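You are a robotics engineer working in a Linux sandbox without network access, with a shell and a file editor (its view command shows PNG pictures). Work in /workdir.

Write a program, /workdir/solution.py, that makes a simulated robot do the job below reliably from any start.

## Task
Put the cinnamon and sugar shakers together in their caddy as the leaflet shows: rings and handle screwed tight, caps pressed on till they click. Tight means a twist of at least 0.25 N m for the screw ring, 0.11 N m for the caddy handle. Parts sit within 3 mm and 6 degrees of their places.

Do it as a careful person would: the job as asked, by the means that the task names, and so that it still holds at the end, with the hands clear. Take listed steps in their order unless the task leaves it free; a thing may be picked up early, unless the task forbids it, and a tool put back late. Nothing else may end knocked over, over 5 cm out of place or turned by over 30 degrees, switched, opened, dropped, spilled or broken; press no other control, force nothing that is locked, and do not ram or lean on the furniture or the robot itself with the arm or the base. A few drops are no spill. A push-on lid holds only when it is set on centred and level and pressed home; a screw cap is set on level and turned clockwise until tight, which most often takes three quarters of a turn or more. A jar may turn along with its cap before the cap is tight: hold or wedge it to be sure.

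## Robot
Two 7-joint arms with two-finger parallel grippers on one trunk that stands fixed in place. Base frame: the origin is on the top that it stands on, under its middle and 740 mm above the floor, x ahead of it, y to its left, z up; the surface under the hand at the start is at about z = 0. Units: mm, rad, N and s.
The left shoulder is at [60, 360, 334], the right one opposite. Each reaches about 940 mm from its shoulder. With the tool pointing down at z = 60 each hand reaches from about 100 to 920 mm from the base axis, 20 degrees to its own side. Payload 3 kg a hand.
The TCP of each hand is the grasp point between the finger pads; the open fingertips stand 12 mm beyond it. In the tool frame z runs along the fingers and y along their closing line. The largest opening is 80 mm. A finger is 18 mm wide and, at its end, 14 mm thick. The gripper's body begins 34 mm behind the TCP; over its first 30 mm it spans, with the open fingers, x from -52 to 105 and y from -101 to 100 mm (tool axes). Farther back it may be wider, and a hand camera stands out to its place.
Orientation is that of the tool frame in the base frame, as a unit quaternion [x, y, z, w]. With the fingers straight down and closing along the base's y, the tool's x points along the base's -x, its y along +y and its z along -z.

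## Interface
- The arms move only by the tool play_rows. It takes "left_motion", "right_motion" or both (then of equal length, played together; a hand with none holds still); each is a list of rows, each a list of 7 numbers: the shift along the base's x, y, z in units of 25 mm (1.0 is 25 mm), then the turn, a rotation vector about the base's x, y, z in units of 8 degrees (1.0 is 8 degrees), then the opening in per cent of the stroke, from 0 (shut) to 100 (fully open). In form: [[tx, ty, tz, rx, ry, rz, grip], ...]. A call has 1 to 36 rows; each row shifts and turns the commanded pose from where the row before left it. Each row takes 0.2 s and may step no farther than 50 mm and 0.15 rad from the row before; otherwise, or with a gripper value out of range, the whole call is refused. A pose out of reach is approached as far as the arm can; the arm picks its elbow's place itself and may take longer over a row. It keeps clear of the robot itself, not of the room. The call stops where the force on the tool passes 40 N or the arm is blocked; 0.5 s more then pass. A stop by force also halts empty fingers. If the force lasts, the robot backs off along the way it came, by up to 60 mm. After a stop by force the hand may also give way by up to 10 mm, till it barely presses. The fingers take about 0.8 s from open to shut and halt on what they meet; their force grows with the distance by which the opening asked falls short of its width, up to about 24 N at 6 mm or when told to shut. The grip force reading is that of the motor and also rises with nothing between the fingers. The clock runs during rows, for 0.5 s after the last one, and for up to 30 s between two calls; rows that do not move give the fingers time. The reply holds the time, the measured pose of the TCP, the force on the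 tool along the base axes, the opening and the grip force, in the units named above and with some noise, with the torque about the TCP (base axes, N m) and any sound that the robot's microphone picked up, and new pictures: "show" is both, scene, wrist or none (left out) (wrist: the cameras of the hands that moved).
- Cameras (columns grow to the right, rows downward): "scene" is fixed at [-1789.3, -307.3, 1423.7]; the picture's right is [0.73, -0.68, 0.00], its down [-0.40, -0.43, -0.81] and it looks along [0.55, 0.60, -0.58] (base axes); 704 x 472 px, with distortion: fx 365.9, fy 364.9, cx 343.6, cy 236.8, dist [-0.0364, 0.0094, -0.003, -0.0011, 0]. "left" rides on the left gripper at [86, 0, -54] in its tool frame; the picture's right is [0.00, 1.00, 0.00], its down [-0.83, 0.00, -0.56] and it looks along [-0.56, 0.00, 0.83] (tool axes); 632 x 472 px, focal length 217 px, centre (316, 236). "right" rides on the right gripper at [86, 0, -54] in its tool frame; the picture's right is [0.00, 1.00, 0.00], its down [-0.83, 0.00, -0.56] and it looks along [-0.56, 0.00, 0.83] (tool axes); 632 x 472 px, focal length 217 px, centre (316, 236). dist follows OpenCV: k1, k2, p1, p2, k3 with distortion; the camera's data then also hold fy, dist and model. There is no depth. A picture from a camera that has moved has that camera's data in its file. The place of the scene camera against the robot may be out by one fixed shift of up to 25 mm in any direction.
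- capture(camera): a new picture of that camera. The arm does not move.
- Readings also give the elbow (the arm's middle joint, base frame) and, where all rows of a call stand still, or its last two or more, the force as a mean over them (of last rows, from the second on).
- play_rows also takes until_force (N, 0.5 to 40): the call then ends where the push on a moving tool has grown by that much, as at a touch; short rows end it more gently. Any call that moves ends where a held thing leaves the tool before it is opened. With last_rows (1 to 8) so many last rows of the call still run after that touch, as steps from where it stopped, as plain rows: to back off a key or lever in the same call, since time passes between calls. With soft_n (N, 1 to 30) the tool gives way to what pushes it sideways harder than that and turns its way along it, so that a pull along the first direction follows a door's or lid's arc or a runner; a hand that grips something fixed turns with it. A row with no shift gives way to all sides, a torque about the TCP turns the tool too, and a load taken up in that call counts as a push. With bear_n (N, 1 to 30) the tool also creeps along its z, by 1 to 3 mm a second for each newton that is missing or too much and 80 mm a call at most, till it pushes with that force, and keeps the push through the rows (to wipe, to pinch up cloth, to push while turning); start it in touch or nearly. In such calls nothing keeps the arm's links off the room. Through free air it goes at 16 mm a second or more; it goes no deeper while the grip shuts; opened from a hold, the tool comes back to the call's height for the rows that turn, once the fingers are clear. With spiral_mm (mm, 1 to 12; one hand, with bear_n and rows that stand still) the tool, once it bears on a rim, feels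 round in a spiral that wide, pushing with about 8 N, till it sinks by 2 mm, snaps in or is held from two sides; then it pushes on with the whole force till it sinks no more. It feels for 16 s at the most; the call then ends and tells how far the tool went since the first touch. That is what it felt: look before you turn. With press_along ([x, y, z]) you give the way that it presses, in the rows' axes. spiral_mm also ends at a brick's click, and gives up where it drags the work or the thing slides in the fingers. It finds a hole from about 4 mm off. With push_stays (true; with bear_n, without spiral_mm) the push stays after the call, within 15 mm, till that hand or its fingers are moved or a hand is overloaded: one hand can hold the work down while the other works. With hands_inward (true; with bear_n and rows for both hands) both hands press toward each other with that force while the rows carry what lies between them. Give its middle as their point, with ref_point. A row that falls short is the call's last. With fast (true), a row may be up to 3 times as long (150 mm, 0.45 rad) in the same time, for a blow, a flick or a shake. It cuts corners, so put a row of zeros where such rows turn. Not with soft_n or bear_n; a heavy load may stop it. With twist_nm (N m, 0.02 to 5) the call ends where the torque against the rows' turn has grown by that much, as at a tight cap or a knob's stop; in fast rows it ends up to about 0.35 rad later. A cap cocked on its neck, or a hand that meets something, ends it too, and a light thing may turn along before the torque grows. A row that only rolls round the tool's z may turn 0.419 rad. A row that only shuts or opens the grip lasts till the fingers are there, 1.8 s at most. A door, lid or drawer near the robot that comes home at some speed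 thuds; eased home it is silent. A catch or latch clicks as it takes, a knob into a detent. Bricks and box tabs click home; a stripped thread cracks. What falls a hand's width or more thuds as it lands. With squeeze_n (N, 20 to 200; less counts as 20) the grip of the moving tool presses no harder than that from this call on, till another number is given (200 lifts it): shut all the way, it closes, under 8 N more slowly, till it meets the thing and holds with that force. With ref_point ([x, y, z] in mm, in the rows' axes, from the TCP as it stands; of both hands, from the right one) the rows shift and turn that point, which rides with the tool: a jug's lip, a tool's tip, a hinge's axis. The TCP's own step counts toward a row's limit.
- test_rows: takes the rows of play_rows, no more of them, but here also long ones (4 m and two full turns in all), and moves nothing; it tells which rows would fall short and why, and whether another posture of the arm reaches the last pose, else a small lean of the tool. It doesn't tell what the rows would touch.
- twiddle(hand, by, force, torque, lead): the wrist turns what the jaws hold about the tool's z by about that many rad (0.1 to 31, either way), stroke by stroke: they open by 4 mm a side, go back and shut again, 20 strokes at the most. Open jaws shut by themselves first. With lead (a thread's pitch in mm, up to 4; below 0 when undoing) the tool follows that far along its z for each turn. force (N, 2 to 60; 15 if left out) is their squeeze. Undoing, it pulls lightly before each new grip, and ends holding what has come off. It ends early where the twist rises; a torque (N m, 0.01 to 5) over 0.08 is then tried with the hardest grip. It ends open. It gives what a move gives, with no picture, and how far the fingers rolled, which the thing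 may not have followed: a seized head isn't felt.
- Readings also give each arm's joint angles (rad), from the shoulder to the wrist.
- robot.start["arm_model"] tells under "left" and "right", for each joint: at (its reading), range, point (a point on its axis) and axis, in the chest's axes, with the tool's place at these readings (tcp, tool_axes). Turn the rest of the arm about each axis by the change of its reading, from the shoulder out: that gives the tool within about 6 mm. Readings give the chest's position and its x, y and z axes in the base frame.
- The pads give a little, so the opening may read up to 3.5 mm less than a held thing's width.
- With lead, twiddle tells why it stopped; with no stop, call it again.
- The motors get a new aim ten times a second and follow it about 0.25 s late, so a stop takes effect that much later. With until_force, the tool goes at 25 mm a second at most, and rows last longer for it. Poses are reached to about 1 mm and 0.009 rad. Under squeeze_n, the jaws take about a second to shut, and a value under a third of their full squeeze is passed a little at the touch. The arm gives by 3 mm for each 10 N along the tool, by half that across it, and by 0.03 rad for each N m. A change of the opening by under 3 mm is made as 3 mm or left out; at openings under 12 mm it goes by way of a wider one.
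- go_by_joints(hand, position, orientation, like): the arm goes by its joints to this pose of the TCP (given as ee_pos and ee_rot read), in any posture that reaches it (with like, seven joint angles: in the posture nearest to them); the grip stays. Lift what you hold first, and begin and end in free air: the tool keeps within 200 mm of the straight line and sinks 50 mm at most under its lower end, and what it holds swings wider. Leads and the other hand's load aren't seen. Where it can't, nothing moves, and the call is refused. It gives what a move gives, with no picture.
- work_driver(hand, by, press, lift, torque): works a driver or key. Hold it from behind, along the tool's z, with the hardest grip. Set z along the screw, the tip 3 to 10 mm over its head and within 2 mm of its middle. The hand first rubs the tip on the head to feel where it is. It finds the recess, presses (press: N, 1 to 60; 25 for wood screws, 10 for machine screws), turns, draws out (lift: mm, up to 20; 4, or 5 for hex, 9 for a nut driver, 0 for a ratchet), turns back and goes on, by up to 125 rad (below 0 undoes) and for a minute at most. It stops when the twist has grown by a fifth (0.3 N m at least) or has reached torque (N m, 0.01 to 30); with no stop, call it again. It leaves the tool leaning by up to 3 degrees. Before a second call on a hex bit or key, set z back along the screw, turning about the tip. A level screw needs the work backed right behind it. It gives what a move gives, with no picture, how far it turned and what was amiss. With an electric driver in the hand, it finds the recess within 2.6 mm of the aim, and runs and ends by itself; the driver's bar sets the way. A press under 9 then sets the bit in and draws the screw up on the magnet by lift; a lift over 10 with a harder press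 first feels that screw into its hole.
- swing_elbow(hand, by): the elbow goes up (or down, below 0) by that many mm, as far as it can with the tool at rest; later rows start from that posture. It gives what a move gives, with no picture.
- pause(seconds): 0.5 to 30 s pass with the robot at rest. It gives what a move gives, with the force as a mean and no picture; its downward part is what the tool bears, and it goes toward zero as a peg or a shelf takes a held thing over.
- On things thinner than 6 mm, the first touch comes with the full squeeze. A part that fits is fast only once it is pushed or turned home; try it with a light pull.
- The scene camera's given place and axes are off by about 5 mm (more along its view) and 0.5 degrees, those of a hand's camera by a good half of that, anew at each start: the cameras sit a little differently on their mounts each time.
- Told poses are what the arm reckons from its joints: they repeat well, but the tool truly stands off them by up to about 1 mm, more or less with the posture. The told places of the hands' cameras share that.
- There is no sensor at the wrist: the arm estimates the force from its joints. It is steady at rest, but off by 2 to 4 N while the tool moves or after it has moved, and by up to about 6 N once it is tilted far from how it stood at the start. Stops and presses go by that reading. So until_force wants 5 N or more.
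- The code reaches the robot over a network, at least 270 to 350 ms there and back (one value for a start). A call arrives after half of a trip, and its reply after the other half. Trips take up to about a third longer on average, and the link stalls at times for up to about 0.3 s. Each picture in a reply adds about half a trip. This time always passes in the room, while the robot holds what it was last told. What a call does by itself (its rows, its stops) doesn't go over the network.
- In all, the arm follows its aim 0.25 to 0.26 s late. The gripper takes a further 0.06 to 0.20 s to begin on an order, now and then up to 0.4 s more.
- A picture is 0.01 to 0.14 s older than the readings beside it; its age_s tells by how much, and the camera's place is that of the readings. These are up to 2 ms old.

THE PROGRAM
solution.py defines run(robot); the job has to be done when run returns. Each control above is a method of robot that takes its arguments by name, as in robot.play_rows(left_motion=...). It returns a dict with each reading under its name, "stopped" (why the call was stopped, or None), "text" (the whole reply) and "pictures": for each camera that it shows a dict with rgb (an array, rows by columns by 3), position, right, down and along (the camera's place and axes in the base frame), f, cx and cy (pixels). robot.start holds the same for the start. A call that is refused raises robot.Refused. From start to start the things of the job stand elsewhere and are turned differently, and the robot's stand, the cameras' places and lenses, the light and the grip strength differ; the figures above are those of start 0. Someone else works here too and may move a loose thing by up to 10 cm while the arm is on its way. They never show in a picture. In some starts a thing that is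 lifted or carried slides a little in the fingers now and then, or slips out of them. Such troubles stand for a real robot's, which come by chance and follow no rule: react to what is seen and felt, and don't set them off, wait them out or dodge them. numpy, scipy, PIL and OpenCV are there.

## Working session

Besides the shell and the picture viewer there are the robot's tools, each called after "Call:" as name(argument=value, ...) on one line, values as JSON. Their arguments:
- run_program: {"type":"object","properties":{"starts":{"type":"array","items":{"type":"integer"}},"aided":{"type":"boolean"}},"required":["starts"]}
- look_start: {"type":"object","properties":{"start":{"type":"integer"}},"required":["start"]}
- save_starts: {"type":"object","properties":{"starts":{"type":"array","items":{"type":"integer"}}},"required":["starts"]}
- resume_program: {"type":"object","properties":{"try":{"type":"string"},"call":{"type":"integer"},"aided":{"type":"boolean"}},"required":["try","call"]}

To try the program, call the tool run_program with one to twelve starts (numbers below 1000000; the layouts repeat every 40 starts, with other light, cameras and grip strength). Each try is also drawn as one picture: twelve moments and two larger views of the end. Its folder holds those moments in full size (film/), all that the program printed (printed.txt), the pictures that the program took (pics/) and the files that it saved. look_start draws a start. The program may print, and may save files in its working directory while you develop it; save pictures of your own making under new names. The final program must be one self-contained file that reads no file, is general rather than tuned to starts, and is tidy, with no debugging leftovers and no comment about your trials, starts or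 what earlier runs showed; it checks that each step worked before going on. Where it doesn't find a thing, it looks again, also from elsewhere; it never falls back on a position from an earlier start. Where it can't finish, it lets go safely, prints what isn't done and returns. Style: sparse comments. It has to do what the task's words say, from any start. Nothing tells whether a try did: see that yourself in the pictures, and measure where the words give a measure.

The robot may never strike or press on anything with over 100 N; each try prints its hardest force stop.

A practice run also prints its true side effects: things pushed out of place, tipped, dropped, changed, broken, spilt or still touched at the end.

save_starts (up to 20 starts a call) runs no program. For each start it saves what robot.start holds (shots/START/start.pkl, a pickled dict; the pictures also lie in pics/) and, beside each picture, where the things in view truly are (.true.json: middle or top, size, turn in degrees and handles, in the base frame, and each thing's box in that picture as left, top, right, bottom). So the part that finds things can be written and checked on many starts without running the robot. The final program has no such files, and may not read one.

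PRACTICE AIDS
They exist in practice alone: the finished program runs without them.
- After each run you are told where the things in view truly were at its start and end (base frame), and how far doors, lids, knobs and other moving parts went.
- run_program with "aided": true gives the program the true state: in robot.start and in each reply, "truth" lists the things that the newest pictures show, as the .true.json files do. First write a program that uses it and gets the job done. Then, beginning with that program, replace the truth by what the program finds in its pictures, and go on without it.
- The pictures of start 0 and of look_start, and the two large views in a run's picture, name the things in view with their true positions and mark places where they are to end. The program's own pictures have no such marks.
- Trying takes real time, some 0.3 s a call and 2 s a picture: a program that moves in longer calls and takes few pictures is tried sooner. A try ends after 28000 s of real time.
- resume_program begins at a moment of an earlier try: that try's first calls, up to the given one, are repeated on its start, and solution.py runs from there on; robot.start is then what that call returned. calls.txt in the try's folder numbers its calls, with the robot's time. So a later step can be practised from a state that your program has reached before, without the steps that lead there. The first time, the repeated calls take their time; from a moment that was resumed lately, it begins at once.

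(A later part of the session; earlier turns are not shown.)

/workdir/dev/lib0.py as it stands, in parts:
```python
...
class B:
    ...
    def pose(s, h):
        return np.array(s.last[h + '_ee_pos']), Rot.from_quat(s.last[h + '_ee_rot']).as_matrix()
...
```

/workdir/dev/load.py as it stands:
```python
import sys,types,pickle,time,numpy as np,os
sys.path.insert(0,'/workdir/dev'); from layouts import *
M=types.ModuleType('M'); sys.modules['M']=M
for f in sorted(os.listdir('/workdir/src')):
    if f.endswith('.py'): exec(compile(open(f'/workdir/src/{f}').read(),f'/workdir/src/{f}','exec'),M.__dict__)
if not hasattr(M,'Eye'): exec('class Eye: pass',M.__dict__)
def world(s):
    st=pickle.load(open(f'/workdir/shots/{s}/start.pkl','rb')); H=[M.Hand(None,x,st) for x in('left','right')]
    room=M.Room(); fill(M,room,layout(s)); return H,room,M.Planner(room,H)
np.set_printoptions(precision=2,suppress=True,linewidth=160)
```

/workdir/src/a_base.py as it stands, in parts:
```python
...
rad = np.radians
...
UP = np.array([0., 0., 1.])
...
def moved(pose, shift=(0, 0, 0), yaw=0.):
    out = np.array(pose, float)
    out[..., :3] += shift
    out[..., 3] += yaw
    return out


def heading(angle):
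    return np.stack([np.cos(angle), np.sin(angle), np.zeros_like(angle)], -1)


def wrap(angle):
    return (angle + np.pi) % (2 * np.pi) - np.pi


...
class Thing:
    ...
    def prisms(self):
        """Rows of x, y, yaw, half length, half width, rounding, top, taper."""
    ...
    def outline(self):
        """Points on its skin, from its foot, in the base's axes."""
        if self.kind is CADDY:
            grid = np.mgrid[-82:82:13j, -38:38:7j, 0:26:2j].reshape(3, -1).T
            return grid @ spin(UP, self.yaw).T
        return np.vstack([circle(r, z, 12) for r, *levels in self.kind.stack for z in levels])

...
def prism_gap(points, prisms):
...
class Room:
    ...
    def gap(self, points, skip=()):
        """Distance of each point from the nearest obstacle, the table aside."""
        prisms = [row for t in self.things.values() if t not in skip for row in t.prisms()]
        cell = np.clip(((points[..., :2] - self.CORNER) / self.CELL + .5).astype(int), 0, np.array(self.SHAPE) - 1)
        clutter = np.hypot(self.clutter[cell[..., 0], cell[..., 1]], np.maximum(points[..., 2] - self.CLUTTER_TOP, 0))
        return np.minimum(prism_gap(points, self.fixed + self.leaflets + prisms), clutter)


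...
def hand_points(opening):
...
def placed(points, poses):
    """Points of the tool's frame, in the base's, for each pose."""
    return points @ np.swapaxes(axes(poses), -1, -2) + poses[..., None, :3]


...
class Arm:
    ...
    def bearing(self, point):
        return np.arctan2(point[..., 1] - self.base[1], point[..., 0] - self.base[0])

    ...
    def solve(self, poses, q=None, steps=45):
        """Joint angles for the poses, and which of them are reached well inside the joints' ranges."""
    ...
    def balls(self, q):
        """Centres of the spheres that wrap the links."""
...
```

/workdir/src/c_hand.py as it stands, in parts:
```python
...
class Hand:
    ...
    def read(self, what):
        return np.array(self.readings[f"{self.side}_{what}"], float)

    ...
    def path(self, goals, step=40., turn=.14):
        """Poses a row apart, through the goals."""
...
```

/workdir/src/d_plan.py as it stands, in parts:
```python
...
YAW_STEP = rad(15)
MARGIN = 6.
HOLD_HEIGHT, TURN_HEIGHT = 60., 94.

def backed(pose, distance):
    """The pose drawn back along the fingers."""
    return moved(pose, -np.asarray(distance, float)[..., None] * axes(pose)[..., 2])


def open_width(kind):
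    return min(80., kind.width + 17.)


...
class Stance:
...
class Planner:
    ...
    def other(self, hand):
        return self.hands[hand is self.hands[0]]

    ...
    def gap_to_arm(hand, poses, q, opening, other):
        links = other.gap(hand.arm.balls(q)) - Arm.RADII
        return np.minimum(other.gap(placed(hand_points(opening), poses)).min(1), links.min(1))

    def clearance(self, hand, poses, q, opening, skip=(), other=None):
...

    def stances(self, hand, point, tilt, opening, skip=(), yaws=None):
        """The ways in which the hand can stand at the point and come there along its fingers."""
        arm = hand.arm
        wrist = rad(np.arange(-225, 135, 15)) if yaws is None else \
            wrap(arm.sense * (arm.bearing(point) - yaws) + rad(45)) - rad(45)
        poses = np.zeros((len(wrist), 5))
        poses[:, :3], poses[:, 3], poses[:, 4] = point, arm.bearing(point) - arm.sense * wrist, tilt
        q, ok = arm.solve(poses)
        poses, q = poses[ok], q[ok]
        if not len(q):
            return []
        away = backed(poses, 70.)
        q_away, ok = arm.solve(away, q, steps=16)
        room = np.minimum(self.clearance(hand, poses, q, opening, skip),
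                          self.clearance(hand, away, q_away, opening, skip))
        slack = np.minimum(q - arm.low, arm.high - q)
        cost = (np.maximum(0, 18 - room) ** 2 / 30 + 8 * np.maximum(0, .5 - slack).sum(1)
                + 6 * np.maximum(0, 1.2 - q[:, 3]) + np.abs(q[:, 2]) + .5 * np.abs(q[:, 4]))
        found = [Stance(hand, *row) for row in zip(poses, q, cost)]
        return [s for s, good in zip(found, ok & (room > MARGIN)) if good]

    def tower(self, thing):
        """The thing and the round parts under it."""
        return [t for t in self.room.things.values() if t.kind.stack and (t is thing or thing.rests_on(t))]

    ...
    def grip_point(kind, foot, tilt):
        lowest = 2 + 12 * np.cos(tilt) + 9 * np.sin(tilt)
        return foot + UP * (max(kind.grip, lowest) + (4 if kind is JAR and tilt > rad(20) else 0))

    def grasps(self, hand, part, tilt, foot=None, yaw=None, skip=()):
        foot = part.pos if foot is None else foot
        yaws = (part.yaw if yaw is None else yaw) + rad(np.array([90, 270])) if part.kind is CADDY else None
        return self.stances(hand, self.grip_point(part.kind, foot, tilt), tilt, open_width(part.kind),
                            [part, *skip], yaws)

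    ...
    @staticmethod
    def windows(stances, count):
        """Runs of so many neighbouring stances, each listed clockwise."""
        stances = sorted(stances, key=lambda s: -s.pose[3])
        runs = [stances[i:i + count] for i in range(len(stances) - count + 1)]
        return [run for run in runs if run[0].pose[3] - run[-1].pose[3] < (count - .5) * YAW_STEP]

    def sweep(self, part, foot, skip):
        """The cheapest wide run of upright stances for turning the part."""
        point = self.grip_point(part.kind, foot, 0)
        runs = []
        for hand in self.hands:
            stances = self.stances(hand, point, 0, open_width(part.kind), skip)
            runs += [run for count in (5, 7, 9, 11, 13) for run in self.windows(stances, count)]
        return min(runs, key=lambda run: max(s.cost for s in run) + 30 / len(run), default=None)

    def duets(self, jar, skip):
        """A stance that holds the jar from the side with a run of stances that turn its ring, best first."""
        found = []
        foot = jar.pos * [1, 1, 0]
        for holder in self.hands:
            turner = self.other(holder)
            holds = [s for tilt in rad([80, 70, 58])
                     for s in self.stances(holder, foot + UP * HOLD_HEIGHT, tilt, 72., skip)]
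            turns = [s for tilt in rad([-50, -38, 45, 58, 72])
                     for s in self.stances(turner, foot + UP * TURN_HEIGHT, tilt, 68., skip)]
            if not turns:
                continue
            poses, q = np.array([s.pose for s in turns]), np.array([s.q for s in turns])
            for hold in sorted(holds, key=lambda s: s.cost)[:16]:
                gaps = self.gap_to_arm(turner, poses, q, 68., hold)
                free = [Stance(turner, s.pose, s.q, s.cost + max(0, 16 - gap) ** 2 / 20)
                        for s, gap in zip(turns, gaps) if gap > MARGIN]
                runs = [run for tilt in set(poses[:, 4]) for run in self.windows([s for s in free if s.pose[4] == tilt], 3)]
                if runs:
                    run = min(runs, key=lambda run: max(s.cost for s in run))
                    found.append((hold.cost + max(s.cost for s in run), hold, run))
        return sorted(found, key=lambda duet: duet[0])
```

```bash
cd /workdir && cat > dev/t_duet2.py <<'E'
import sys; sys.path.insert(0,'/workdir/dev')
from load import *
H,room,P=world(4); T=room.things; cad=T['shaker caddy']
for ht,so in((80,7),(83,7),(76,7)):
    p=np.array([so,0,60,0,np.radians(ht)]); st=M.Stance(H[0],p,P.parked[H[1]].q+[1.5,0,0,0,0,0,0])
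    print('hold',ht,so)
    for tilt in(-45,-35,-25,-15,0,15,25,35,45,60):
        print('  %3d'%tilt,[round(float(st.gap(M.placed(M.hand_points(68.),np.array([0,0,96,np.radians(d),np.radians(tilt)]))).min())) for d in range(0,181,10)])
wells=[cad.pos+sg*45*M.heading(cad.yaw) for sg in(-1,1)]; top=[cad,cad]
for names,kind in((('cinnamon shaker','sugar shaker'),M.JAR),(('gold sieve','silver sieve'),M.SIEVE),(('ring 1','ring 2'),M.RING)):
    for i,n in enumerate(names):
        T[n].pos=wells[i]+M.UP*kind.seat; T[n].on=top[i]; top[i]=T[n]
jar=T['cinnamon shaker']; skip=P.tower(top[0])
for h in H:
  for hd in range(-120,121,20):
    p=np.array([[*jar.pos[:2],60,0,np.radians(80)]]); b=h.arm.bearing(p[0])
    p[0,3]=b-h.arm.sense*(M.wrap(h.arm.sense*(b-np.radians(hd+180))+np.pi/4)-np.pi/4); p=M.backed(p,7.)
    q,ok=h.arm.solve(p); pts=M.placed(M.hand_points(72.),p); bl=h.arm.balls(q)[:,4:]
    g={t.name:float(M.prism_gap(pts,t.prisms()).min()) for t in T.values() if t not in skip}; k=min(g,key=g.get)
    print(h.side[0],hd,ok[0],q[0].round(1),k,round(g[k]),'fix',round(float(M.prism_gap(pts,room.fixed+room.leaflets).min())),'links',round(float((room.gap(bl)-M.Arm.RADII[4:]).min())),round((bl[...,2]-M.Arm.RADII[4:]).min()))
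E
python3 dev/t_duet2.py
```

```text
hold 80 7
  -45 [13, 11, 10, 7, 5, 0, 0, 0, 0, 0, 0, 0, 0, 0, 0, 0, 0, 0, 0]
  -35 [13, 12, 8, 5, 4, 1, 0, 0, 0, 0, 0, 0, 0, 0, 0, 0, 0, 0, 0]
  -25 [6, 3, 2, 1, 2, 1, 0, 0, 0, 0, 0, 0, 0, 0, 0, 0, 0, 0, 0]
  -15 [0, 0, 0, 0, 0, 0, 0, 0, 0, 0, 0, 0, 0, 0, 0, 0, 0, 0, 0]
    0 [0, 0, 0, 0, 0, 0, 0, 0, 0, 0, 0, 0, 0, 0, 0, 0, 0, 0, 0]
   15 [0, 0, 0, 0, 0, 0, 0, 0, 0, 0, 0, 0, 0, 0, 0, 1, 0, 0, 0]
   25 [0, 0, 0, 0, 0, 0, 0, 0, 0, 0, 0, 0, 0, 1, 2, 0, 0, 0, 0]
   35 [0, 0, 0, 0, 0, 0, 0, 0, 0, 0, 0, 0, 0, 1, 2, 2, 1, 2, 2]
   45 [0, 0, 0, 0, 0, 0, 0, 0, 0, 0, 0, 0, 0, 0, 5, 7, 10, 11, 13]
   60 [0, 0, 0, 0, 0, 0, 0, 0, 0, 0, 0, 0, 0, 0, 2, 8, 10, 12, 13]
hold 83 7
  -45 [13, 12, 11, 9, 6, 1, 0, 0, 0, 0, 0, 0, 0, 0, 0, 0, 0, 0, 0]
  -35 [13, 12, 11, 7, 6, 2, 0, 0, 0, 0, 0, 0, 0, 0, 0, 0, 0, 0, 0]
  -25 [11, 8, 7, 5, 4, 3, 0, 0, 0, 0, 0, 0, 0, 0, 0, 0, 0, 0, 0]
  -15 [1, 0, 0, 0, 0, 1, 0, 0, 0, 0, 0, 0, 0, 0, 0, 0, 0, 0, 0]
    0 [0, 0, 0, 0, 0, 0, 0, 0, 0, 0, 0, 0, 0, 0, 0, 0, 0, 0, 0]
   15 [0, 0, 0, 0, 0, 0, 0, 0, 0, 0, 0, 0, 0, 1, 2, 2, 0, 0, 0]
   25 [0, 0, 0, 0, 0, 0, 0, 0, 0, 0, 0, 0, 0, 3, 4, 0, 0, 0, 0]
   35 [0, 0, 0, 0, 0, 0, 0, 0, 0, 0, 0, 0, 0, 2, 6, 5, 5, 5, 7]
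   45 [0, 0, 0, 0, 0, 0, 0, 0, 0, 0, 0, 0, 0, 1, 6, 9, 11, 12, 13]
   60 [0, 0, 0, 0, 0, 0, 0, 0, 0, 0, 0, 0, 0, 0, 3, 9, 11, 12, 13]
hold 76 7
  -45 [13, 11, 7, 5, 3, 0, 0, 0, 0, 0, 0, 0, 0, 0, 0, 0, 0, 0, 0]
  -35 [9, 7, 5, 2, 1, 0, 0, 0, 0, 0, 0, 0, 0, 0, 0, 0, 0, 0, 0]
  -25 [0, 0, 0, 0, 0, 0, 0, 0, 0, 0, 0, 0, 0, 0, 0, 0, 0, 0, 0]
  -15 [0, 0, 0, 0, 0, 0, 0, 0, 0, 0, 0, 0, 0, 0, 0, 0, 0, 0, 0]
    0 [0, 0, 0, 0, 0, 0, 0, 0, 0, 0, 0, 0, 0, 0, 0, 0, 0, 0, 0]
   15 [0, 0, 0, 0, 0, 0, 0, 0, 0, 0, 0, 0, 0, 0, 0, 0, 0, 0, 0]
   25 [0, 0, 0, 0, 0, 0, 0, 0, 0, 0, 0, 0, 0, 0, 0, 0, 0, 0, 0]
   35 [0, 0, 0, 0, 0, 0, 0, 0, 0, 0, 0, 0, 0, 0, 0, 0, 0, 0, 0]
   45 [0, 0, 0, 0, 0, 0, 0, 0, 0, 0, 0, 0, 0, 0, 3, 5, 6, 7, 8]
   60 [0, 0, 0, 0, 0, 0, 0, 0, 0, 0, 0, 0, 0, 0, 1, 7, 9, 11, 13]
l -120 True [ 0.5  0.6 -0.1  2.5  1.4  1.4  0.1] ring 2 -24 fix 79 links 37 37
l -100 True [ 0.6  0.5 -0.2  2.7  1.8  1.5 -0. ] caddy handle -8 fix 118 links -5 37
l -80 False [ 2.9  1.3 -0.2  3.   2.9  0.4 -3.6] caddy handle -12 fix 117 links -96 61
l -60 False [ 2.9  1.7 -0.3  2.9  0.9 -0.6 -1.1] caddy handle -12 fix 97 links -55 -19
l -40 False [-0.1 -1.7  2.6  2.9  0.6 -0.6 -1.1] caddy handle -7 fix 65 links -15 5
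l -20 True [ 1.2  0.5  0.2  2.8 -2.2  1.5  0.1] caddy handle -11 fix 24 links 3 37
l 0 True [ 1.3  0.5  0.2  2.6 -1.7  1.5 -0. ] caddy handle 8 fix 46 links -28 37
l 20 True [ 1.4  0.6  0.1  2.5 -1.4  1.5 -0.1] shaker caddy 8 fix 44 links -39 37
l 40 True [ 1.4  0.6  0.   2.3 -1.   1.5 -0.2] shaker caddy 6 fix 25 links -15 37
l 60 True [ 1.3  0.7  0.   2.1 -0.8  1.7 -0.2] shaker caddy 8 fix 52 links 22 37
l 80 True [ 1.2  0.8  0.   1.9 -0.5  1.8 -0.2] ring 2 11 fix 95 links 32 37
l 100 True [ 1.1  0.9 -0.   1.7 -0.3  1.9 -0.2] ring 2 -13 fix 120 links 44 37
l 120 True [ 1.   0.9 -0.   1.6 -0.1  2.  -0. ] ring 2 -18 fix 79 links 47 37
r -120 True [1.  1.2 0.  1.1 0.  2.3 0. ] ring 2 -24 fix 79 links 37 37
r -100 True [ 1.2  1.2 -0.   1.2 -0.3  2.2 -0.2] caddy handle -8 fix 118 links -5 37
r -80 True [ 1.3  1.1 -0.   1.4 -0.5  2.  -0.3] caddy handle -12 fix 117 links -32 37
r -60 True [ 1.4  0.9 -0.   1.6 -0.7  1.8 -0.4] caddy handle -12 fix 97 links -8 37
r -40 True [ 1.5  0.8 -0.   1.9 -1.   1.6 -0.4] caddy handle -7 fix 65 links 21 37
r -20 True [ 1.5  0.7 -0.   2.1 -1.3  1.5 -0.3] caddy handle -11 fix 24 links -20 37
r 0 True [ 1.5  0.6  0.   2.3 -1.6  1.4 -0.2] caddy handle 8 fix 46 links -28 37
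r 20 True [ 1.4  0.5  0.   2.5 -2.1  1.4 -0.1] shaker caddy 8 fix 44 links -39 37
r 40 True [ 1.3  0.5 -0.1  2.6 -2.5  1.4  0. ] shaker caddy 6 fix 25 links -1 37
r 60 False [ 1.4  0.8 -0.2  3.   0.2 -0.6 -2.9] shaker caddy 8 fix 52 links -10 42
r 80 False [ 2.9  1.6 -0.4  2.9  2.9  0.4 -3.6] ring 2 11 fix 95 links -67 39
r 100 False [ 2.9  1.4 -0.3  3.   2.9  0.7 -3.6] ring 2 -13 fix 120 links -90 73
r 120 True [0.6 0.6 0.  2.4 1.6 1.4 0.2] ring 2 -18 fix 79 links 47 37
```

```bash
cd /workdir && ls dev; for r in 013 014 015 016; do echo == $r; wc -l runs/${r}_start4/printed.txt runs/${r}_start4/calls.txt | head -2; done; grep -l "bear_n=3\|bear_n=25" dev/e*.py; cut -c1-130 runs/014_start4/printed.txt | grep -v ">>" | head -50
```

```text
bp.py
e1.py
e10.py
e11.py
e12.py
e2.py
e3.py
e4.py
e5.py
e6.py
e7.py
e8.py
e9.py
kin0.py
layouts.py
leaf.py
lib0.py
load.py
map.py
mont.py
t_duet.py
t_duet2.py
t_plan.py
== 013
   3 runs/013_start4/printed.txt
 178 runs/013_start4/calls.txt
== 014
   3 runs/014_start4/printed.txt
 180 runs/014_start4/calls.txt
== 015
  32 runs/015_start4/printed.txt
 233 runs/015_start4/calls.txt
== 016
  26 runs/016_start4/printed.txt
 233 runs/016_start4/calls.txt
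0 289.7 yaw 110.4 [340.0, 48.8, 162.1] RF [-1.2, -1.4, 6.4] RT [-0.2, -0.07, 0.06] 27.8 [ 0.66  0.13  0.3   2.41 -0.08  0.62  0.67
1 293.4 yaw 46.2 [339.8, 49.4, 161.7] RF [-1.5, -3.0, 7.6] RT [0.22, -0.2, 0.07] 27.8 [ 0.75  0.13  0.22  2.4  -0.05  0.61  1.77] 
2 295.2 yaw 16.8 [339.6, 48.5, 158.8] RF [-3.8, 0.5, 2.1] RT [0.07, -0.39, 0.1] 27.5 [ 1.37  0.15 -0.4   2.4   0.18  0.64  2.1 ] s
```

```bash
cd /workdir && wc -l runs/00[5-9]_start4/printed.txt runs/01[0-2]_start4/printed.txt | head -8; cat dev/e4.py | head -30; cut -c1-125 runs/007_start4/printed.txt | grep -v ">>" | tail -22
```

```text
   65 runs/005_start4/printed.txt
   56 runs/006_start4/printed.txt
   59 runs/007_start4/printed.txt
   24 runs/008_start4/printed.txt
    9 runs/009_start4/printed.txt
   14 runs/010_start4/printed.txt
   19 runs/011_start4/printed.txt
   57 runs/012_start4/printed.txt
def run(robot):
    b=B(robot)
    b.go('right',[420,-330,400],down(0))
    b.go('left',[380,100,380],down(0))
    def shot(n):
        b.snap('right',n); b.log[-1]['other']=b.pose('left'); b.log[-1]['read']={k:v for k,v in b.last.items() if k not in('pictures','truth')}
    # camera looks level along +y
    b.go('right',[400,-200,400],down(np.radians(90),np.radians(-20)))
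    b.go('right',[380,-130,480],down(np.radians(90),np.radians(-56)))
    shot('side')
    b.go('left',[380,100,380],down(np.radians(-90)))
    shot('back')
    b.play('left',still(1,0)); shot('back0'); b.play('left',still(1,100))
    b.go('left',[380,100,380],down(np.radians(0)))
    b.go('left',[380,100,380],down(np.radians(90)))
    shot('front')
    b.save()
     T cinnamon shaker [295.0, 52.0, 49.0] -84.0 0 [8.0, 90.0]
     T gold sieve [295.0, 52.0, 96.0] -177.0 0 [84.0, 107.0]
     T screw ring [295.0, 53.0, 88.0] 166.0 0 [80.0, 95.0]
     T screw ring [368.0, 389.0, 7.0] 180.0 0 [0.0, 15.0]
  left t 128.5 [295.6, 52.3, 92.3] F [1.2, -4.3, 7.5] T [0.32, -0.16, -0.15] op 55.4 32.2 q [-0.57  0.49  1.29  2.68 -1.03  0
     T shaker caddy [340.0, 49.0, 19.0] -6.0 0 [0.0, 38.0]
     T cinnamon shaker [295.0, 53.0, 49.0] -84.0 0 [8.0, 90.0]
     T gold sieve [295.0, 52.0, 96.0] -178.0 0 [84.0, 107.0]
     T screw ring [295.0, 53.0, 87.0] 136.0 0 [80.0, 95.0]
     T screw ring [368.0, 389.0, 7.0] 180.0 0 [0.0, 15.0]
  left t 131.2 [295.3, 52.2, 92.0] F [0.9, -3.1, 10.0] T [0.39, -0.09, -0.02] op 55.4 31.6 q [-0.61  0.58  1.32  2.67 -1.12  
     T shaker caddy [340.0, 49.0, 19.0] -6.0 0 [0.0, 38.0]
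     T cinnamon shaker [295.0, 53.0, 49.0] -84.0 0 [8.0, 90.0]
     T gold sieve [295.0, 52.0, 95.0] -178.0 0 [84.0, 107.0]
     T screw ring [295.0, 53.0, 87.0] 106.0 0 [80.0, 94.0]
     T screw ring [368.0, 389.0, 7.0] 180.0 0 [0.0, 15.0]
  left t 133.9 [294.7, 52.6, 91.9] F [1.3, -3.7, 8.0] T [0.33, 0.2, -0.06] op 55.4 31.8 q [-0.64  0.66  1.34  2.66 -1.19  0.6
     T shaker caddy [340.0, 49.0, 19.0] -6.0 0 [0.0, 38.0]
     T cinnamon shaker [295.0, 53.0, 49.0] -85.0 0 [8.0, 90.0]
     T gold sieve [294.0, 53.0, 96.0] -178.0 0 [84.0, 107.0]
     T screw ring [295.0, 53.0, 87.0] 76.0 0 [79.0, 94.0]
     T screw ring [368.0, 389.0, 7.0] 180.0 0 [0.0, 15.0]
```

```bash
cd /workdir && for r in 008 009; do echo == $r; cut -c1-150 runs/${r}_start4/printed.txt | grep -v "sieve\|368.0" | head -24; done
```

```text
== 008
  left t 136.1 [294.4, 52.7, 91.8] F [0.2, -2.5, 0.8] T [0.25, 0.17, -0.05] op 68.4 0.1 q [-0.64  0.66  1.34  2.66 -1.19  0.69 -3.23] stop None {}
  left t 139.3 [294.8, 53.0, 89.7] F [-2.2, -3.0, 0.6] T [0.28, -0.18, 0.02] op 68.4 0.2 q [ 0.03  0.14  0.81  2.75 -0.32  0.31  0.37] stop None {}
  left t 141.3 [294.9, 53.1, 89.7] F [-2.5, -3.3, 0.7] T [0.33, -0.21, 0.01] op 55.4 31.9 q [ 0.03  0.14  0.81  2.75 -0.33  0.31  0.37] stop None {}
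F 8
  left t 143.5 [295.4, 52.2, 89.2] F [-1.2, -0.7, 7.4] T [0.26, 0.09, -0.08] op 55.4 31.9 q [-0.06  0.16  0.88  2.75 -0.41  0.31 -0.1 ] stop None {}
[('shaker', [340.0, 49.0, 19.0], -6.0), ('cinnam', [296.0, 52.0, 49.0], -89.0), ('gold s', [295.0, 52.0, 95.0], 177.0), ('screw ', [296.0, 52.0, 87.0]
F 8
  left t 146.2 [295.3, 52.3, 89.0] F [0.2, -2.2, 9.2] T [0.24, -0.07, -0.02] op 55.4 31.7 q [-0.16  0.19  0.96  2.74 -0.5   0.33 -0.56] stop None {}
[('shaker', [340.0, 49.0, 19.0], -6.0), ('cinnam', [296.0, 52.0, 49.0], -90.0), ('gold s', [295.0, 52.0, 95.0], 177.0), ('screw ', [296.0, 52.0, 86.0]
F 8
  left t 149.3 [295.1, 52.4, 88.8] F [0.6, -2.6, 7.0] T [0.37, 0.09, -0.01] op 55.4 32.0 q [-0.26  0.23  1.04  2.73 -0.61  0.35 -1.  ] stop None {}
[('shaker', [340.0, 49.0, 19.0], -6.0), ('cinnam', [296.0, 52.0, 49.0], -97.0), ('gold s', [295.0, 52.0, 95.0], 169.0), ('screw ', [295.0, 52.0, 86.0]
F 15
  left t 152.5 [296.2, 52.5, 88.0] F [-0.2, -3.3, 13.7] T [0.35, -0.15, -0.02] op 55.4 31.4 q [-0.35  0.29  1.11  2.71 -0.74  0.39 -1.43] stop None {}
[('shaker', [340.0, 49.0, 19.0], -6.0), ('cinnam', [297.0, 52.0, 49.0], -125.0), ('gold s', [296.0, 52.0, 95.0], 141.0), ('screw ', [297.0, 52.0, 86.0
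F 20
  left t 156.1 [296.2, 52.5, 88.0] F [3.6, -0.2, 20.9] T [0.52, 0.38, 0.07] op 55.4 32.0 q [-0.43  0.36  1.18  2.7  -0.87  0.44 -1.86] stop None {}
[('shaker', [340.0, 49.0, 19.0], -6.0), ('cinnam', [297.0, 52.0, 49.0], -154.0), ('gold s', [296.0, 52.0, 95.0], 112.0), ('screw ', [297.0, 52.0, 86.0
F 25
  left t 159.2 [296.2, 52.7, 88.0] F [2.5, 1.5, 23.8] T [0.37, -0.1, -0.1] op 55.4 32.2 q [-0.5   0.43  1.23  2.69 -0.99  0.5  -2.3 ] stop None {}
[('shaker', [340.0, 49.0, 19.0], -6.0), ('cinnam', [297.0, 52.0, 49.0], 176.0), ('gold s', [297.0, 53.0, 95.0], 82.0), ('screw ', [297.0, 52.0, 86.0],
F 30
  left t 161.0 [297.0, 52.8, 88.2] F [-1.7, -0.6, 7.1] T [0.44, -0.09, -0.1] op 55.4 31.5 q [-0.52  0.45  1.24  2.68 -1.    0.51 -2.4 ] stop stopped i
[('shaker', [340.0, 49.0, 19.0], -6.0), ('cinnam', [297.0, 53.0, 49.0], 172.0), ('gold s', [297.0, 53.0, 96.0], 77.0), ('screw ', [297.0, 53.0, 86.0],
== 009
  right t 1.7 [420.1, -330.3, 399.5] F [0.9, 0.1, 1.0] T [0.03, -0.02, 0.01] op 80.0 0.1 q [ 0.07 -0.63  0.01  2.49  0.    1.27  0.08] stop None {}
  left t 3.5 [379.6, 100.4, 379.9] F [0.4, -2.0, -0.5] T [0.32, 0.14, -0.22] op 80.0 0.0 q [ 0.07 -0.53  0.53  2.4   0.27  1.22  0.45] stop None {}
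  right t 6.9 [399.7, -199.2, 400.1] F [-0.6, -1.7, 1.3] T [0.09, -0.21, 0.09] op 80.0 0.1 q [ 0.63 -0.68 -0.28  2.56  0.17  1.11 -1.24] stop None {}
  right t 8.7 [380.3, -130.4, 479.7] F [0.1, -0.9, 1.7] T [-0.21, -0.26, 0.01] op 80.0 0.1 q [ 0.86 -0.85 -0.44  2.62  0.66  0.9  -1.4 ] stop None {}
  left t 12.6 [380.3, 99.8, 379.9] F [-0.5, -2.7, 0.0] T [0.22, 0.08, 0.03] op 80.0 0.0 q [ 0.39 -0.46  0.26  2.4   0.12  1.19 -1.  ] stop None {}
  left t 14.9 [380.4, 99.9, 379.9] F [-0.6, -2.4, -0.2] T [0.2, 0.05, 0.03] op 0.0 25.4 q [ 0.39 -0.46  0.26  2.4   0.12  1.19 -1.  ] stop None {}
  left t 17.2 [380.4, 99.9, 379.8] F [-0.5, -2.5, -0.2] T [0.21, 0.05, 0.01] op 80.0 0.1 q [ 0.39 -0.46  0.26  2.4   0.12  1.19 -1.  ] stop None {}
  left t 20.5 [380.5, 100.0, 379.8] F [-0.8, -2.4, 0.2] T [0.31, -0.17, -0.14] op 80.0 0.0 q [ 0.08 -0.52  0.52  2.4   0.26  1.22  0.46] stop None {}
  left t 23.7 [380.4, 100.3, 379.6] F [-1.1, -3.4, 0.2] T [0.29, -0.26, -0.01] op 80.0 0.0 q [-0.25 -0.66  0.78  2.38  0.46  1.3   1.85] stop None {}
```

```bash
cd /workdir && python3 - <<'E'
s=open('src/d_plan.py').read()
a=s.index("    def stances("); b=s.index("    def tower(")
s=s[:a]+'''    def stances(self, hand, point, tilts, opening, skip=(), step=YAW_STEP, yaws=None, short=0., from_above=False):
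        """The ways in which the hand can stand at the point (or short of it) and come there."""
        arm, bearing = hand.arm, hand.arm.bearing(point)
        wrist = np.arange(rad(-225), rad(135), step) if yaws is None else \\
            wrap(arm.sense * (bearing - yaws) + rad(45)) - rad(45)
        poses = backed(np.array([[*point, bearing - arm.sense * w, tilt] for tilt in tilts for w in wrist]), short)
        poses = poses[self.room.gap(placed(hand_points(opening)[::3], poses), skip).min(1) > MARGIN]
        if not len(poses):
            return []
        q, ok = arm.solve(poses)
        poses, q = poses[ok], q[ok]
        if not len(q):
            return []
        away = moved(poses, 70 * UP) if from_above else backed(poses, 70.)
        q_away, ok = arm.solve(away, q, steps=14)
        room = np.minimum(self.clearance(hand, poses, q, opening, skip),
                          self.clearance(hand, away, q_away, opening, skip))
        slack = np.minimum(q - arm.low, arm.high - q)
        cost = (np.maximum(0, 18 - room) ** 2 / 30 + 8 * np.maximum(0, .5 - slack).sum(1)
                + 6 * np.maximum(0, 1.2 - q[:, 3]) + np.abs(q[:, 2]) + .5 * np.abs(q[:, 4]))
        found = [Stance(hand, *row) for row in zip(poses, q, cost)]
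        return [s for s, good in zip(found, ok & (room > MARGIN)) if good]

'''+s[b:]
s=s.replace("""self.grip_point(part.kind, foot, tilt), tilt, open_width(part.kind),
                            [part, *skip], yaws)""","""self.grip_point(part.kind, foot, tilt), [tilt], open_width(part.kind),
                            [part, *skip], yaws=yaws)""")
s=s.replace("self.stances(hand, point, 0, open_width","self.stances(hand, point, [0], open_width")
s=s.replace("def windows(stances, count):","def windows(stances, count, step=YAW_STEP):").replace("(count - .5) * YAW_STEP","(count - .5) * step")
a=s.index("    def duets(")
s=s[:a]+'''    def duets(self, jar, skip):
        """A stance that holds the jar from the side with a run of stances that turn its ring, best first."""
        found, foot, step = [], jar.pos * [1, 1, 0], YAW_STEP / 2
        for holder in self.hands:
            turner = self.other(holder)
            holds = self.stances(holder, foot + UP * HOLD_HEIGHT, rad([83, 76, 68]), 72., skip, step,
                                 short=6., from_above=True)
            turns = holds and self.stances(turner, foot + UP * TURN_HEIGHT, rad([-45, -35, -27, 45, 60]), 68.,
                                           skip, step)
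            for hold in sorted(holds, key=lambda s: s.cost)[:30]:
                facing = [s for s in turns if np.sign(s.pose[4]) * np.cos(s.pose[3] - hold.pose[3]) < -.7]
                if len(facing) < 3:
                    continue
                gaps = self.gap_to_arm(turner, np.array([s.pose for s in facing]), np.array([s.q for s in facing]),
                                       68., hold)
                free = [Stance(turner, s.pose, s.q, s.cost + max(0, 13 - gap) ** 2 / 12)
                        for s, gap in zip(facing, gaps) if gap > 5]
                runs = [run for tilt in {s.pose[4] for s in free}
                        for run in self.windows([s for s in free if s.pose[4] == tilt], 3, step)]
                if runs:
                    run = min(runs, key=lambda run: max(s.cost for s in run))
                    found.append((hold.cost + max(s.cost for s in run), hold, run))
        return sorted(found, key=lambda duet: duet[0])
'''
s=s.replace("60., 94.","59., 96.")
open('src/d_plan.py','w').write(s)
E
cat > dev/t_duet3.py <<'E'
import sys; sys.path.insert(0,'/workdir/dev')
from load import *
def load_up(room,cad):
    T=room.things; wells=[cad.pos+sg*45*M.heading(cad.yaw) for sg in(-1,1)]; top=[cad,cad]; jars=[]
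    for names,kind in((('cinnamon shaker','sugar shaker'),M.JAR),(('gold sieve','silver sieve'),M.SIEVE),(('ring 1','ring 2'),M.RING)):
        for i,n in enumerate(names):
            T[n]=M.Thing(n,kind,wells[i]+M.UP*(kind.seat if kind is not M.RING else 78.5),on=top[i]); top[i]=T[n]
            if kind is M.JAR: jars.append(T[n])
    return jars,top
if __name__=='__main__':
  for s in eval(sys.argv[1]):
    t0=time.time(); H,room,P=world(s); cad=room.things['shaker caddy']; jars,top=load_up(room,cad); out=[]
    for j,t in zip(jars,top):
        d=P.duets(j,P.tower(t))
        out.append(f"{d[0][1].hand.side[0]}{d[0][0]:.0f}x{len(d)} h{round(np.degrees(M.wrap(d[0][1].pose[3]+np.pi)))} t{round(np.degrees(d[0][2][0].pose[4]))}" if d else 'ND')
    print(s,cad.pos[:2].astype(int),round(np.degrees(cad.yaw)),' | '.join(out),flush=True)
  print(time.time()-t0)
E
(OMP_NUM_THREADS=1 python3 dev/t_duet3.py "range(20)" > /tmp/a.txt 2>&1 & OMP_NUM_THREADS=1 python3 dev/t_duet3.py "range(20,40)" > /tmp/b.txt 2>&1; wait); cat /tmp/a.txt /tmp/b.txt
```

```text
0 [160 -85] 173 ND | ND
1 [301 145] 58 ND | ND
2 [316 -65] 6 l10x4 h64 t-35 | r7x3 h97 t-45
3 [ 323 -133] -96 ND | r8x7 h140 t-27
4 [340  49] -6 l11x1 h68 t-27 | l6x7 h-104 t-45
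5 [290  52] -83 r8x5 h-49 t-27 | ND
6 [180 -34] 33 ND | ND
7 [359 146] 174 ND | l8x6 h51 t-27
8 [ 225 -120] 173 ND | ND
9 [213 -22] 16 ND | ND
10 [238 -55] -13 ND | l5x1 h80 t45
11 [366 191] -24 l7x8 h-112 t-27 | ND
12 [159   4] 177 ND | ND
13 [207  68] 105 ND | ND
14 [269   0] -93 ND | ND
15 [ 280 -103] -100 r10x4 h173 t45 | r4x5 h165 t45
16 [ 360 -409] -80 ND | r12x3 h156 t-35
17 [ 198 -136] 21 ND | ND
18 [306  86] -118 r5x5 h-36 t-35 | l9x3 h58 t-35
19 [293 -18] -100 l11x2 h-24 t-45 | r9x3 h150 t45
1.958026647567749
20 [290 -72] -101 ND | r6x8 h160 t45
21 [321 175] -154 l9x1 h-96 t-27 | ND
22 [153 -39] 52 ND | ND
23 [210 -57] -146 r4x6 h-60 t60 | ND
24 [330  45] -173 r9x1 h105 t-45 | r11x2 h-67 t-27
25 [298  10] -100 l10x4 h-14 t-45 | l10x3 h75 t-35
26 [ 86 143] 103 ND | ND
27 [165  62] 0 ND | ND
28 [ 272 -111] -90 l14x3 h-146 t45 | r10x1 h111 t-27
29 [336 -14] 3 r9x1 h-71 t-27 | r6x2 h100 t45
30 [191  -6] -141 r4x1 h-61 t60 | ND
31 [367 363] -143 l7x6 h-62 t-27 | ND
32 [231 -17] -154 ND | ND
33 [256  10] -79 ND | ND
34 [ 274 -100] -78 l11x3 h-154 t45 | r10x2 h119 t-27
35 [ 361 -156] 155 r8x1 h81 t45 | l6x4 h50 t45
36 [359 -17] 12 r5x7 h-67 t-35 | r6x1 h-82 t-45
37 [292 -10] -90 l7x4 h-167 t45 | r7x4 h165 t45
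38 [304  68] 70 l9x6 h154 t45 | ND
39 [143  75] 168 ND | ND
0.826749324798584
```

```bash
cd /workdir && cat > dev/t_map.py <<'E'
import sys; sys.path.insert(0,'/workdir/dev')
from load import *
from t_duet3 import load_up
for s in eval(sys.argv[1]):
    H,room,P=world(s); T=room.things; cad=T['shaker caddy']
    for n in('brown cap','white cap'): T.pop(n,None)
    print(s,'handle',T['handle holder'].pos[:2],'leaflet',np.array(room.leaflets)[0,:2]-[137,0]); ys=range(-300,301,50); print('    ',' '.join('%6d'%y for y in ys))
    for x in range(220,461,40):
        row=[]
        for y in ys:
            c=''
            for yaw in range(0,180,30):
                cad.pos=np.array([x,y,0.]); cad.yaw=np.radians(yaw)
                if room.gap(cad.outline()+cad.pos,[t for t in T.values() if 'handle' not in t.name]).min()<12: c+=' '; continue
                jars,top=load_up(room,cad); d=P.duets(jars[0],P.tower(top[0])); d2=d and P.duets(jars[1],P.tower(top[1]))
                c+='%x'%min(15,round(max(d[0][0],d2[0][0]))) if d2 else '.'
            row.append(c)
        print(x,'','|'.join(row),flush=True)
E
(OMP_NUM_THREADS=1 python3 dev/t_map.py "[4,10,12]" > /tmp/a.txt 2>&1 & OMP_NUM_THREADS=1 python3 dev/t_map.py "[26,17,27]" > /tmp/b.txt 2>&1; wait); cat /tmp/a.txt /tmp/b.txt
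```

```text
Still running in the background as job /tmp/bash_jobs.1000/25922eabc6a2 (pid 3305).
```

```bash
cat /tmp/bash_jobs.1000/25922eabc6a2/rc 2>/dev/null; cat /tmp/a.txt /tmp/b.txt; ps aux | grep t_map | head -3
```

```text
0
4 handle [272. 174.] leaflet [511.48 -85.59]
       -300   -250   -200   -150   -100    -50      0     50    100    150    200    250    300
220   .....|......|..9...|..8...|..8...|.ff...|......|......|     .|      |      |..    | .....
260  ......|..7b..|..c8..|..87..|..7...|.9d997|......|.. . .|      |      |      |.     |.. . .
300  767...|a66f..|c7599.|.77cc.|.76.75|88a.75|c8..f5|c... .|      |      |      |.     |.. .78
340  757...|876.9.|9.5a98|f7575b|8e5a66|..9b74|8..956|....9.| ..   |      |      |.   .9|...766
380  6.69d.|8.689c|8.577a|a6555a|b55557|..a565|...655|..99a9| 99. 9|  9c  |   .. |9. .77|7..677
420  6 878 |  968 |  76c |  669 |  768 |  .68 |   77 |   .8 |  .8  | a89  |....75|7....6|6.7b.5
460     b  |   .  |   .  |      |      |      |      |      |      |  .   |.c.   |6....b|5.8..a
10 handle [193. 274.] leaflet [369.35  88.53]
       -300   -250   -200   -150   -100    -50      0     50    100    150    200    250    300
220   .....|......|..8...|.a....|......|.f....|......|......|......|...  .| .    |      |      
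260  ......|.87...|.7.b..|.9....|.afb..|.9d..6|...b..|......|......|. ....|  .   |      |      
300  767ad.|a669..|c75b..|   c..|   ce |   b  |   .  |   .  |   .  |   .  |      |      |      
340  7557b.|8677..|.   99|      |      |      |      |      |      |      |      |      |      
380  6556d.|8.96..|.    .|      |      |      |      |      |      |      |      |      |      
420  65.77.|....98|.     |      |      |      |      |      |      |      |      |      |      
460  ...8..|......|.     |      |      |      |      |      |      |      |      |      |      
12 handle [252. 198.] leaflet [ 463.48 -133.59]
       -300   -250   -200   -150   -100    -50      0     50    100    150    200    250    300
220   .....|......|......|......|..8...|.ff...|......|......|.    .|      |      |      | .    
260  ......|.87...|.7....|.9....|.ad...|.9d.96|......|......|..    |      |      |      |..   .
300  7c9...|a.6f..|c.5b..|.77ca.|.77.a6|8.7.75|c.ca75|bbea..|...   |      |      |      |.   .7
340  ..8e..|..a99.|..8ad9|.7685f|.79a66|....a6|...9e6|.aa.8.|...ae | ...  |   .  |   .6.|. .878
380     9d |   ba |   9  |   8  |   8  |   8  |   a  |  .9  | d99  |..a95b|b..c7.|f..966|6..676
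420        |      |      |      |      |      |      |      |      |.a8   |8.9.86|8..b.5|6.8b.5
460        |      |      |      |      |      |      |      |      |..    |baf...|6....a|5....8
26 handle [324. 622.] leaflet [502.5 289. ]
       -300   -250   -200   -150   -100    -50      0     50    100    150    200    250    300
220   .....|......|..9...|..8...|......|......|......|......|......|....8.|....9.|......| .....
260  ......|..7b..|..b8..|.c87..|..9...|...a97|......|.69a..|....c.|...7..|...8f.|...b7.|......
300  ..7a..|..68..|c.56..|...6..|..8675|.86575|c579b7|8579b8|.57897|..a.87|c.9857|a..f66|7...86
340  ..76..|9.66b.|..66a9|fb6558|977865|.75b74|865976|.46797|864a67|fc5757|989a6.|8.977.|7...7.
380  ab66d.|.a657c|ab657a|a66557|b55557|855565|.55555|856555|.86565|.a6556|.a976.|.ca88.|..d97.
420  65677e|65659.|756596|765557|a55558|.65655|b75656|   877|   88 |   8  |   8  |   8  |   a  
460  587888|5a8688|676586|676578|97666c|886668|.   8.|      |      |      |      |      |      
17 handle [207. 375.] leaflet [432.44 -58.12]
       -300   -250   -200   -150   -100    -50      0     50    100    150    200    250    300
220   . . .|......|......|.b....|......|.f....|......|.....f|......|......|......|.. . .|      
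260  .. . .|......|.f....|.b....|.ac...|.9d.96|......|.69.d9|....da|......|......|....d.|..    
300  .. . .|..8...|..8...|.8c...|.7.d.6|.88a.5|c5ab95|b5.a88|.8.b87|...c77|...95a|....9.|....  
340     . .|   .. |   .  |  7.  |  9a  |  8.a |  898 |  a88 |. 7a9 |f 986 |b9875.|b..766|..bb69
380      d.|      |      |      |      |      |      |   .  |   a  |   b  | 888  |8c9666|7.d855
420        |      |      |      |      |      |      |      |      |      |      |.89  .|6e9b85
460        |      |      |      |      |      |      |      |      |      |      |..   .|69.8..
27 handle [231. 243.] leaflet [432.49 161.71]
       -300   -250   -200   -150   -100    -50      0     50    100    150    200    250    300
220   .....|......|..9...|..8...|..8...|.ff...|......|......|......|.    .|      |      |      
260  ......|..7b..|.788..|.96...|.ac...|.9d.96|......|......|......|..    |      |      |      
300  ..7b..|.668..|c757..|.77c..|.77b.6|887b.5|c.7a95|...af.|......|...   |  .   |      |    ..
340  8.56..|9666..|965689|f7565f|8e5a78|  6.a |  899 |  .8. |  ... |  ... |  ..  |  ... |   .. 
380  6556d.|85558.|85557.|a67668|   87b|   a  |   .  |   .  |   .  |      |      |      |      
420  65677e|656598|75.696|.. 677|      |      |      |      |      |      |      |      |      
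460  587888|6a8688|7..889|.. . .|      |      |      |      |      |      |      |      |      
agent     3338  0.0  0.0   4320  2644 ?        S    03:00   0:00 grep t_map
```

```bash
cd /workdir && ls runs/023_start0/pics | head -8; du -sh runs/023_start0 runs; df -h /workdir | tail -1; cat runs/023_start0/pics/$(ls runs/023_start0/pics | grep json | sed -n 5p) | head -c 500; echo; grep -h -i "heard" runs/01*/printed.txt | head -3 | cut -c1-400
```

```text
000_left.json
000_left.png
000_right.json
000_right.png
000_scene.json
000_scene.png
009_right.json
009_right.png
30M	runs/023_start0
267M	runs
/dev/vda        252G  1.9G   80G   3% /
{"position": [229.2, -350.7, 350.7], "right": [-0.0009, 1.0, -0.0026], "down": [1.0, 0.0009, 0.0079], "along": [0.0079, -0.0026, -1.0], "f": 216.8, "cx": 316.0, "cy": 236.0, "age_s": 0.04}
16 [296.9, 51.0, 122.8] F [-2.1, -3.3, 14.8] 0.0 None ['heard: snap'] ['pictures'] [([297.0, 53.0, 103.0], [95.0, 111.0], 0)]
```

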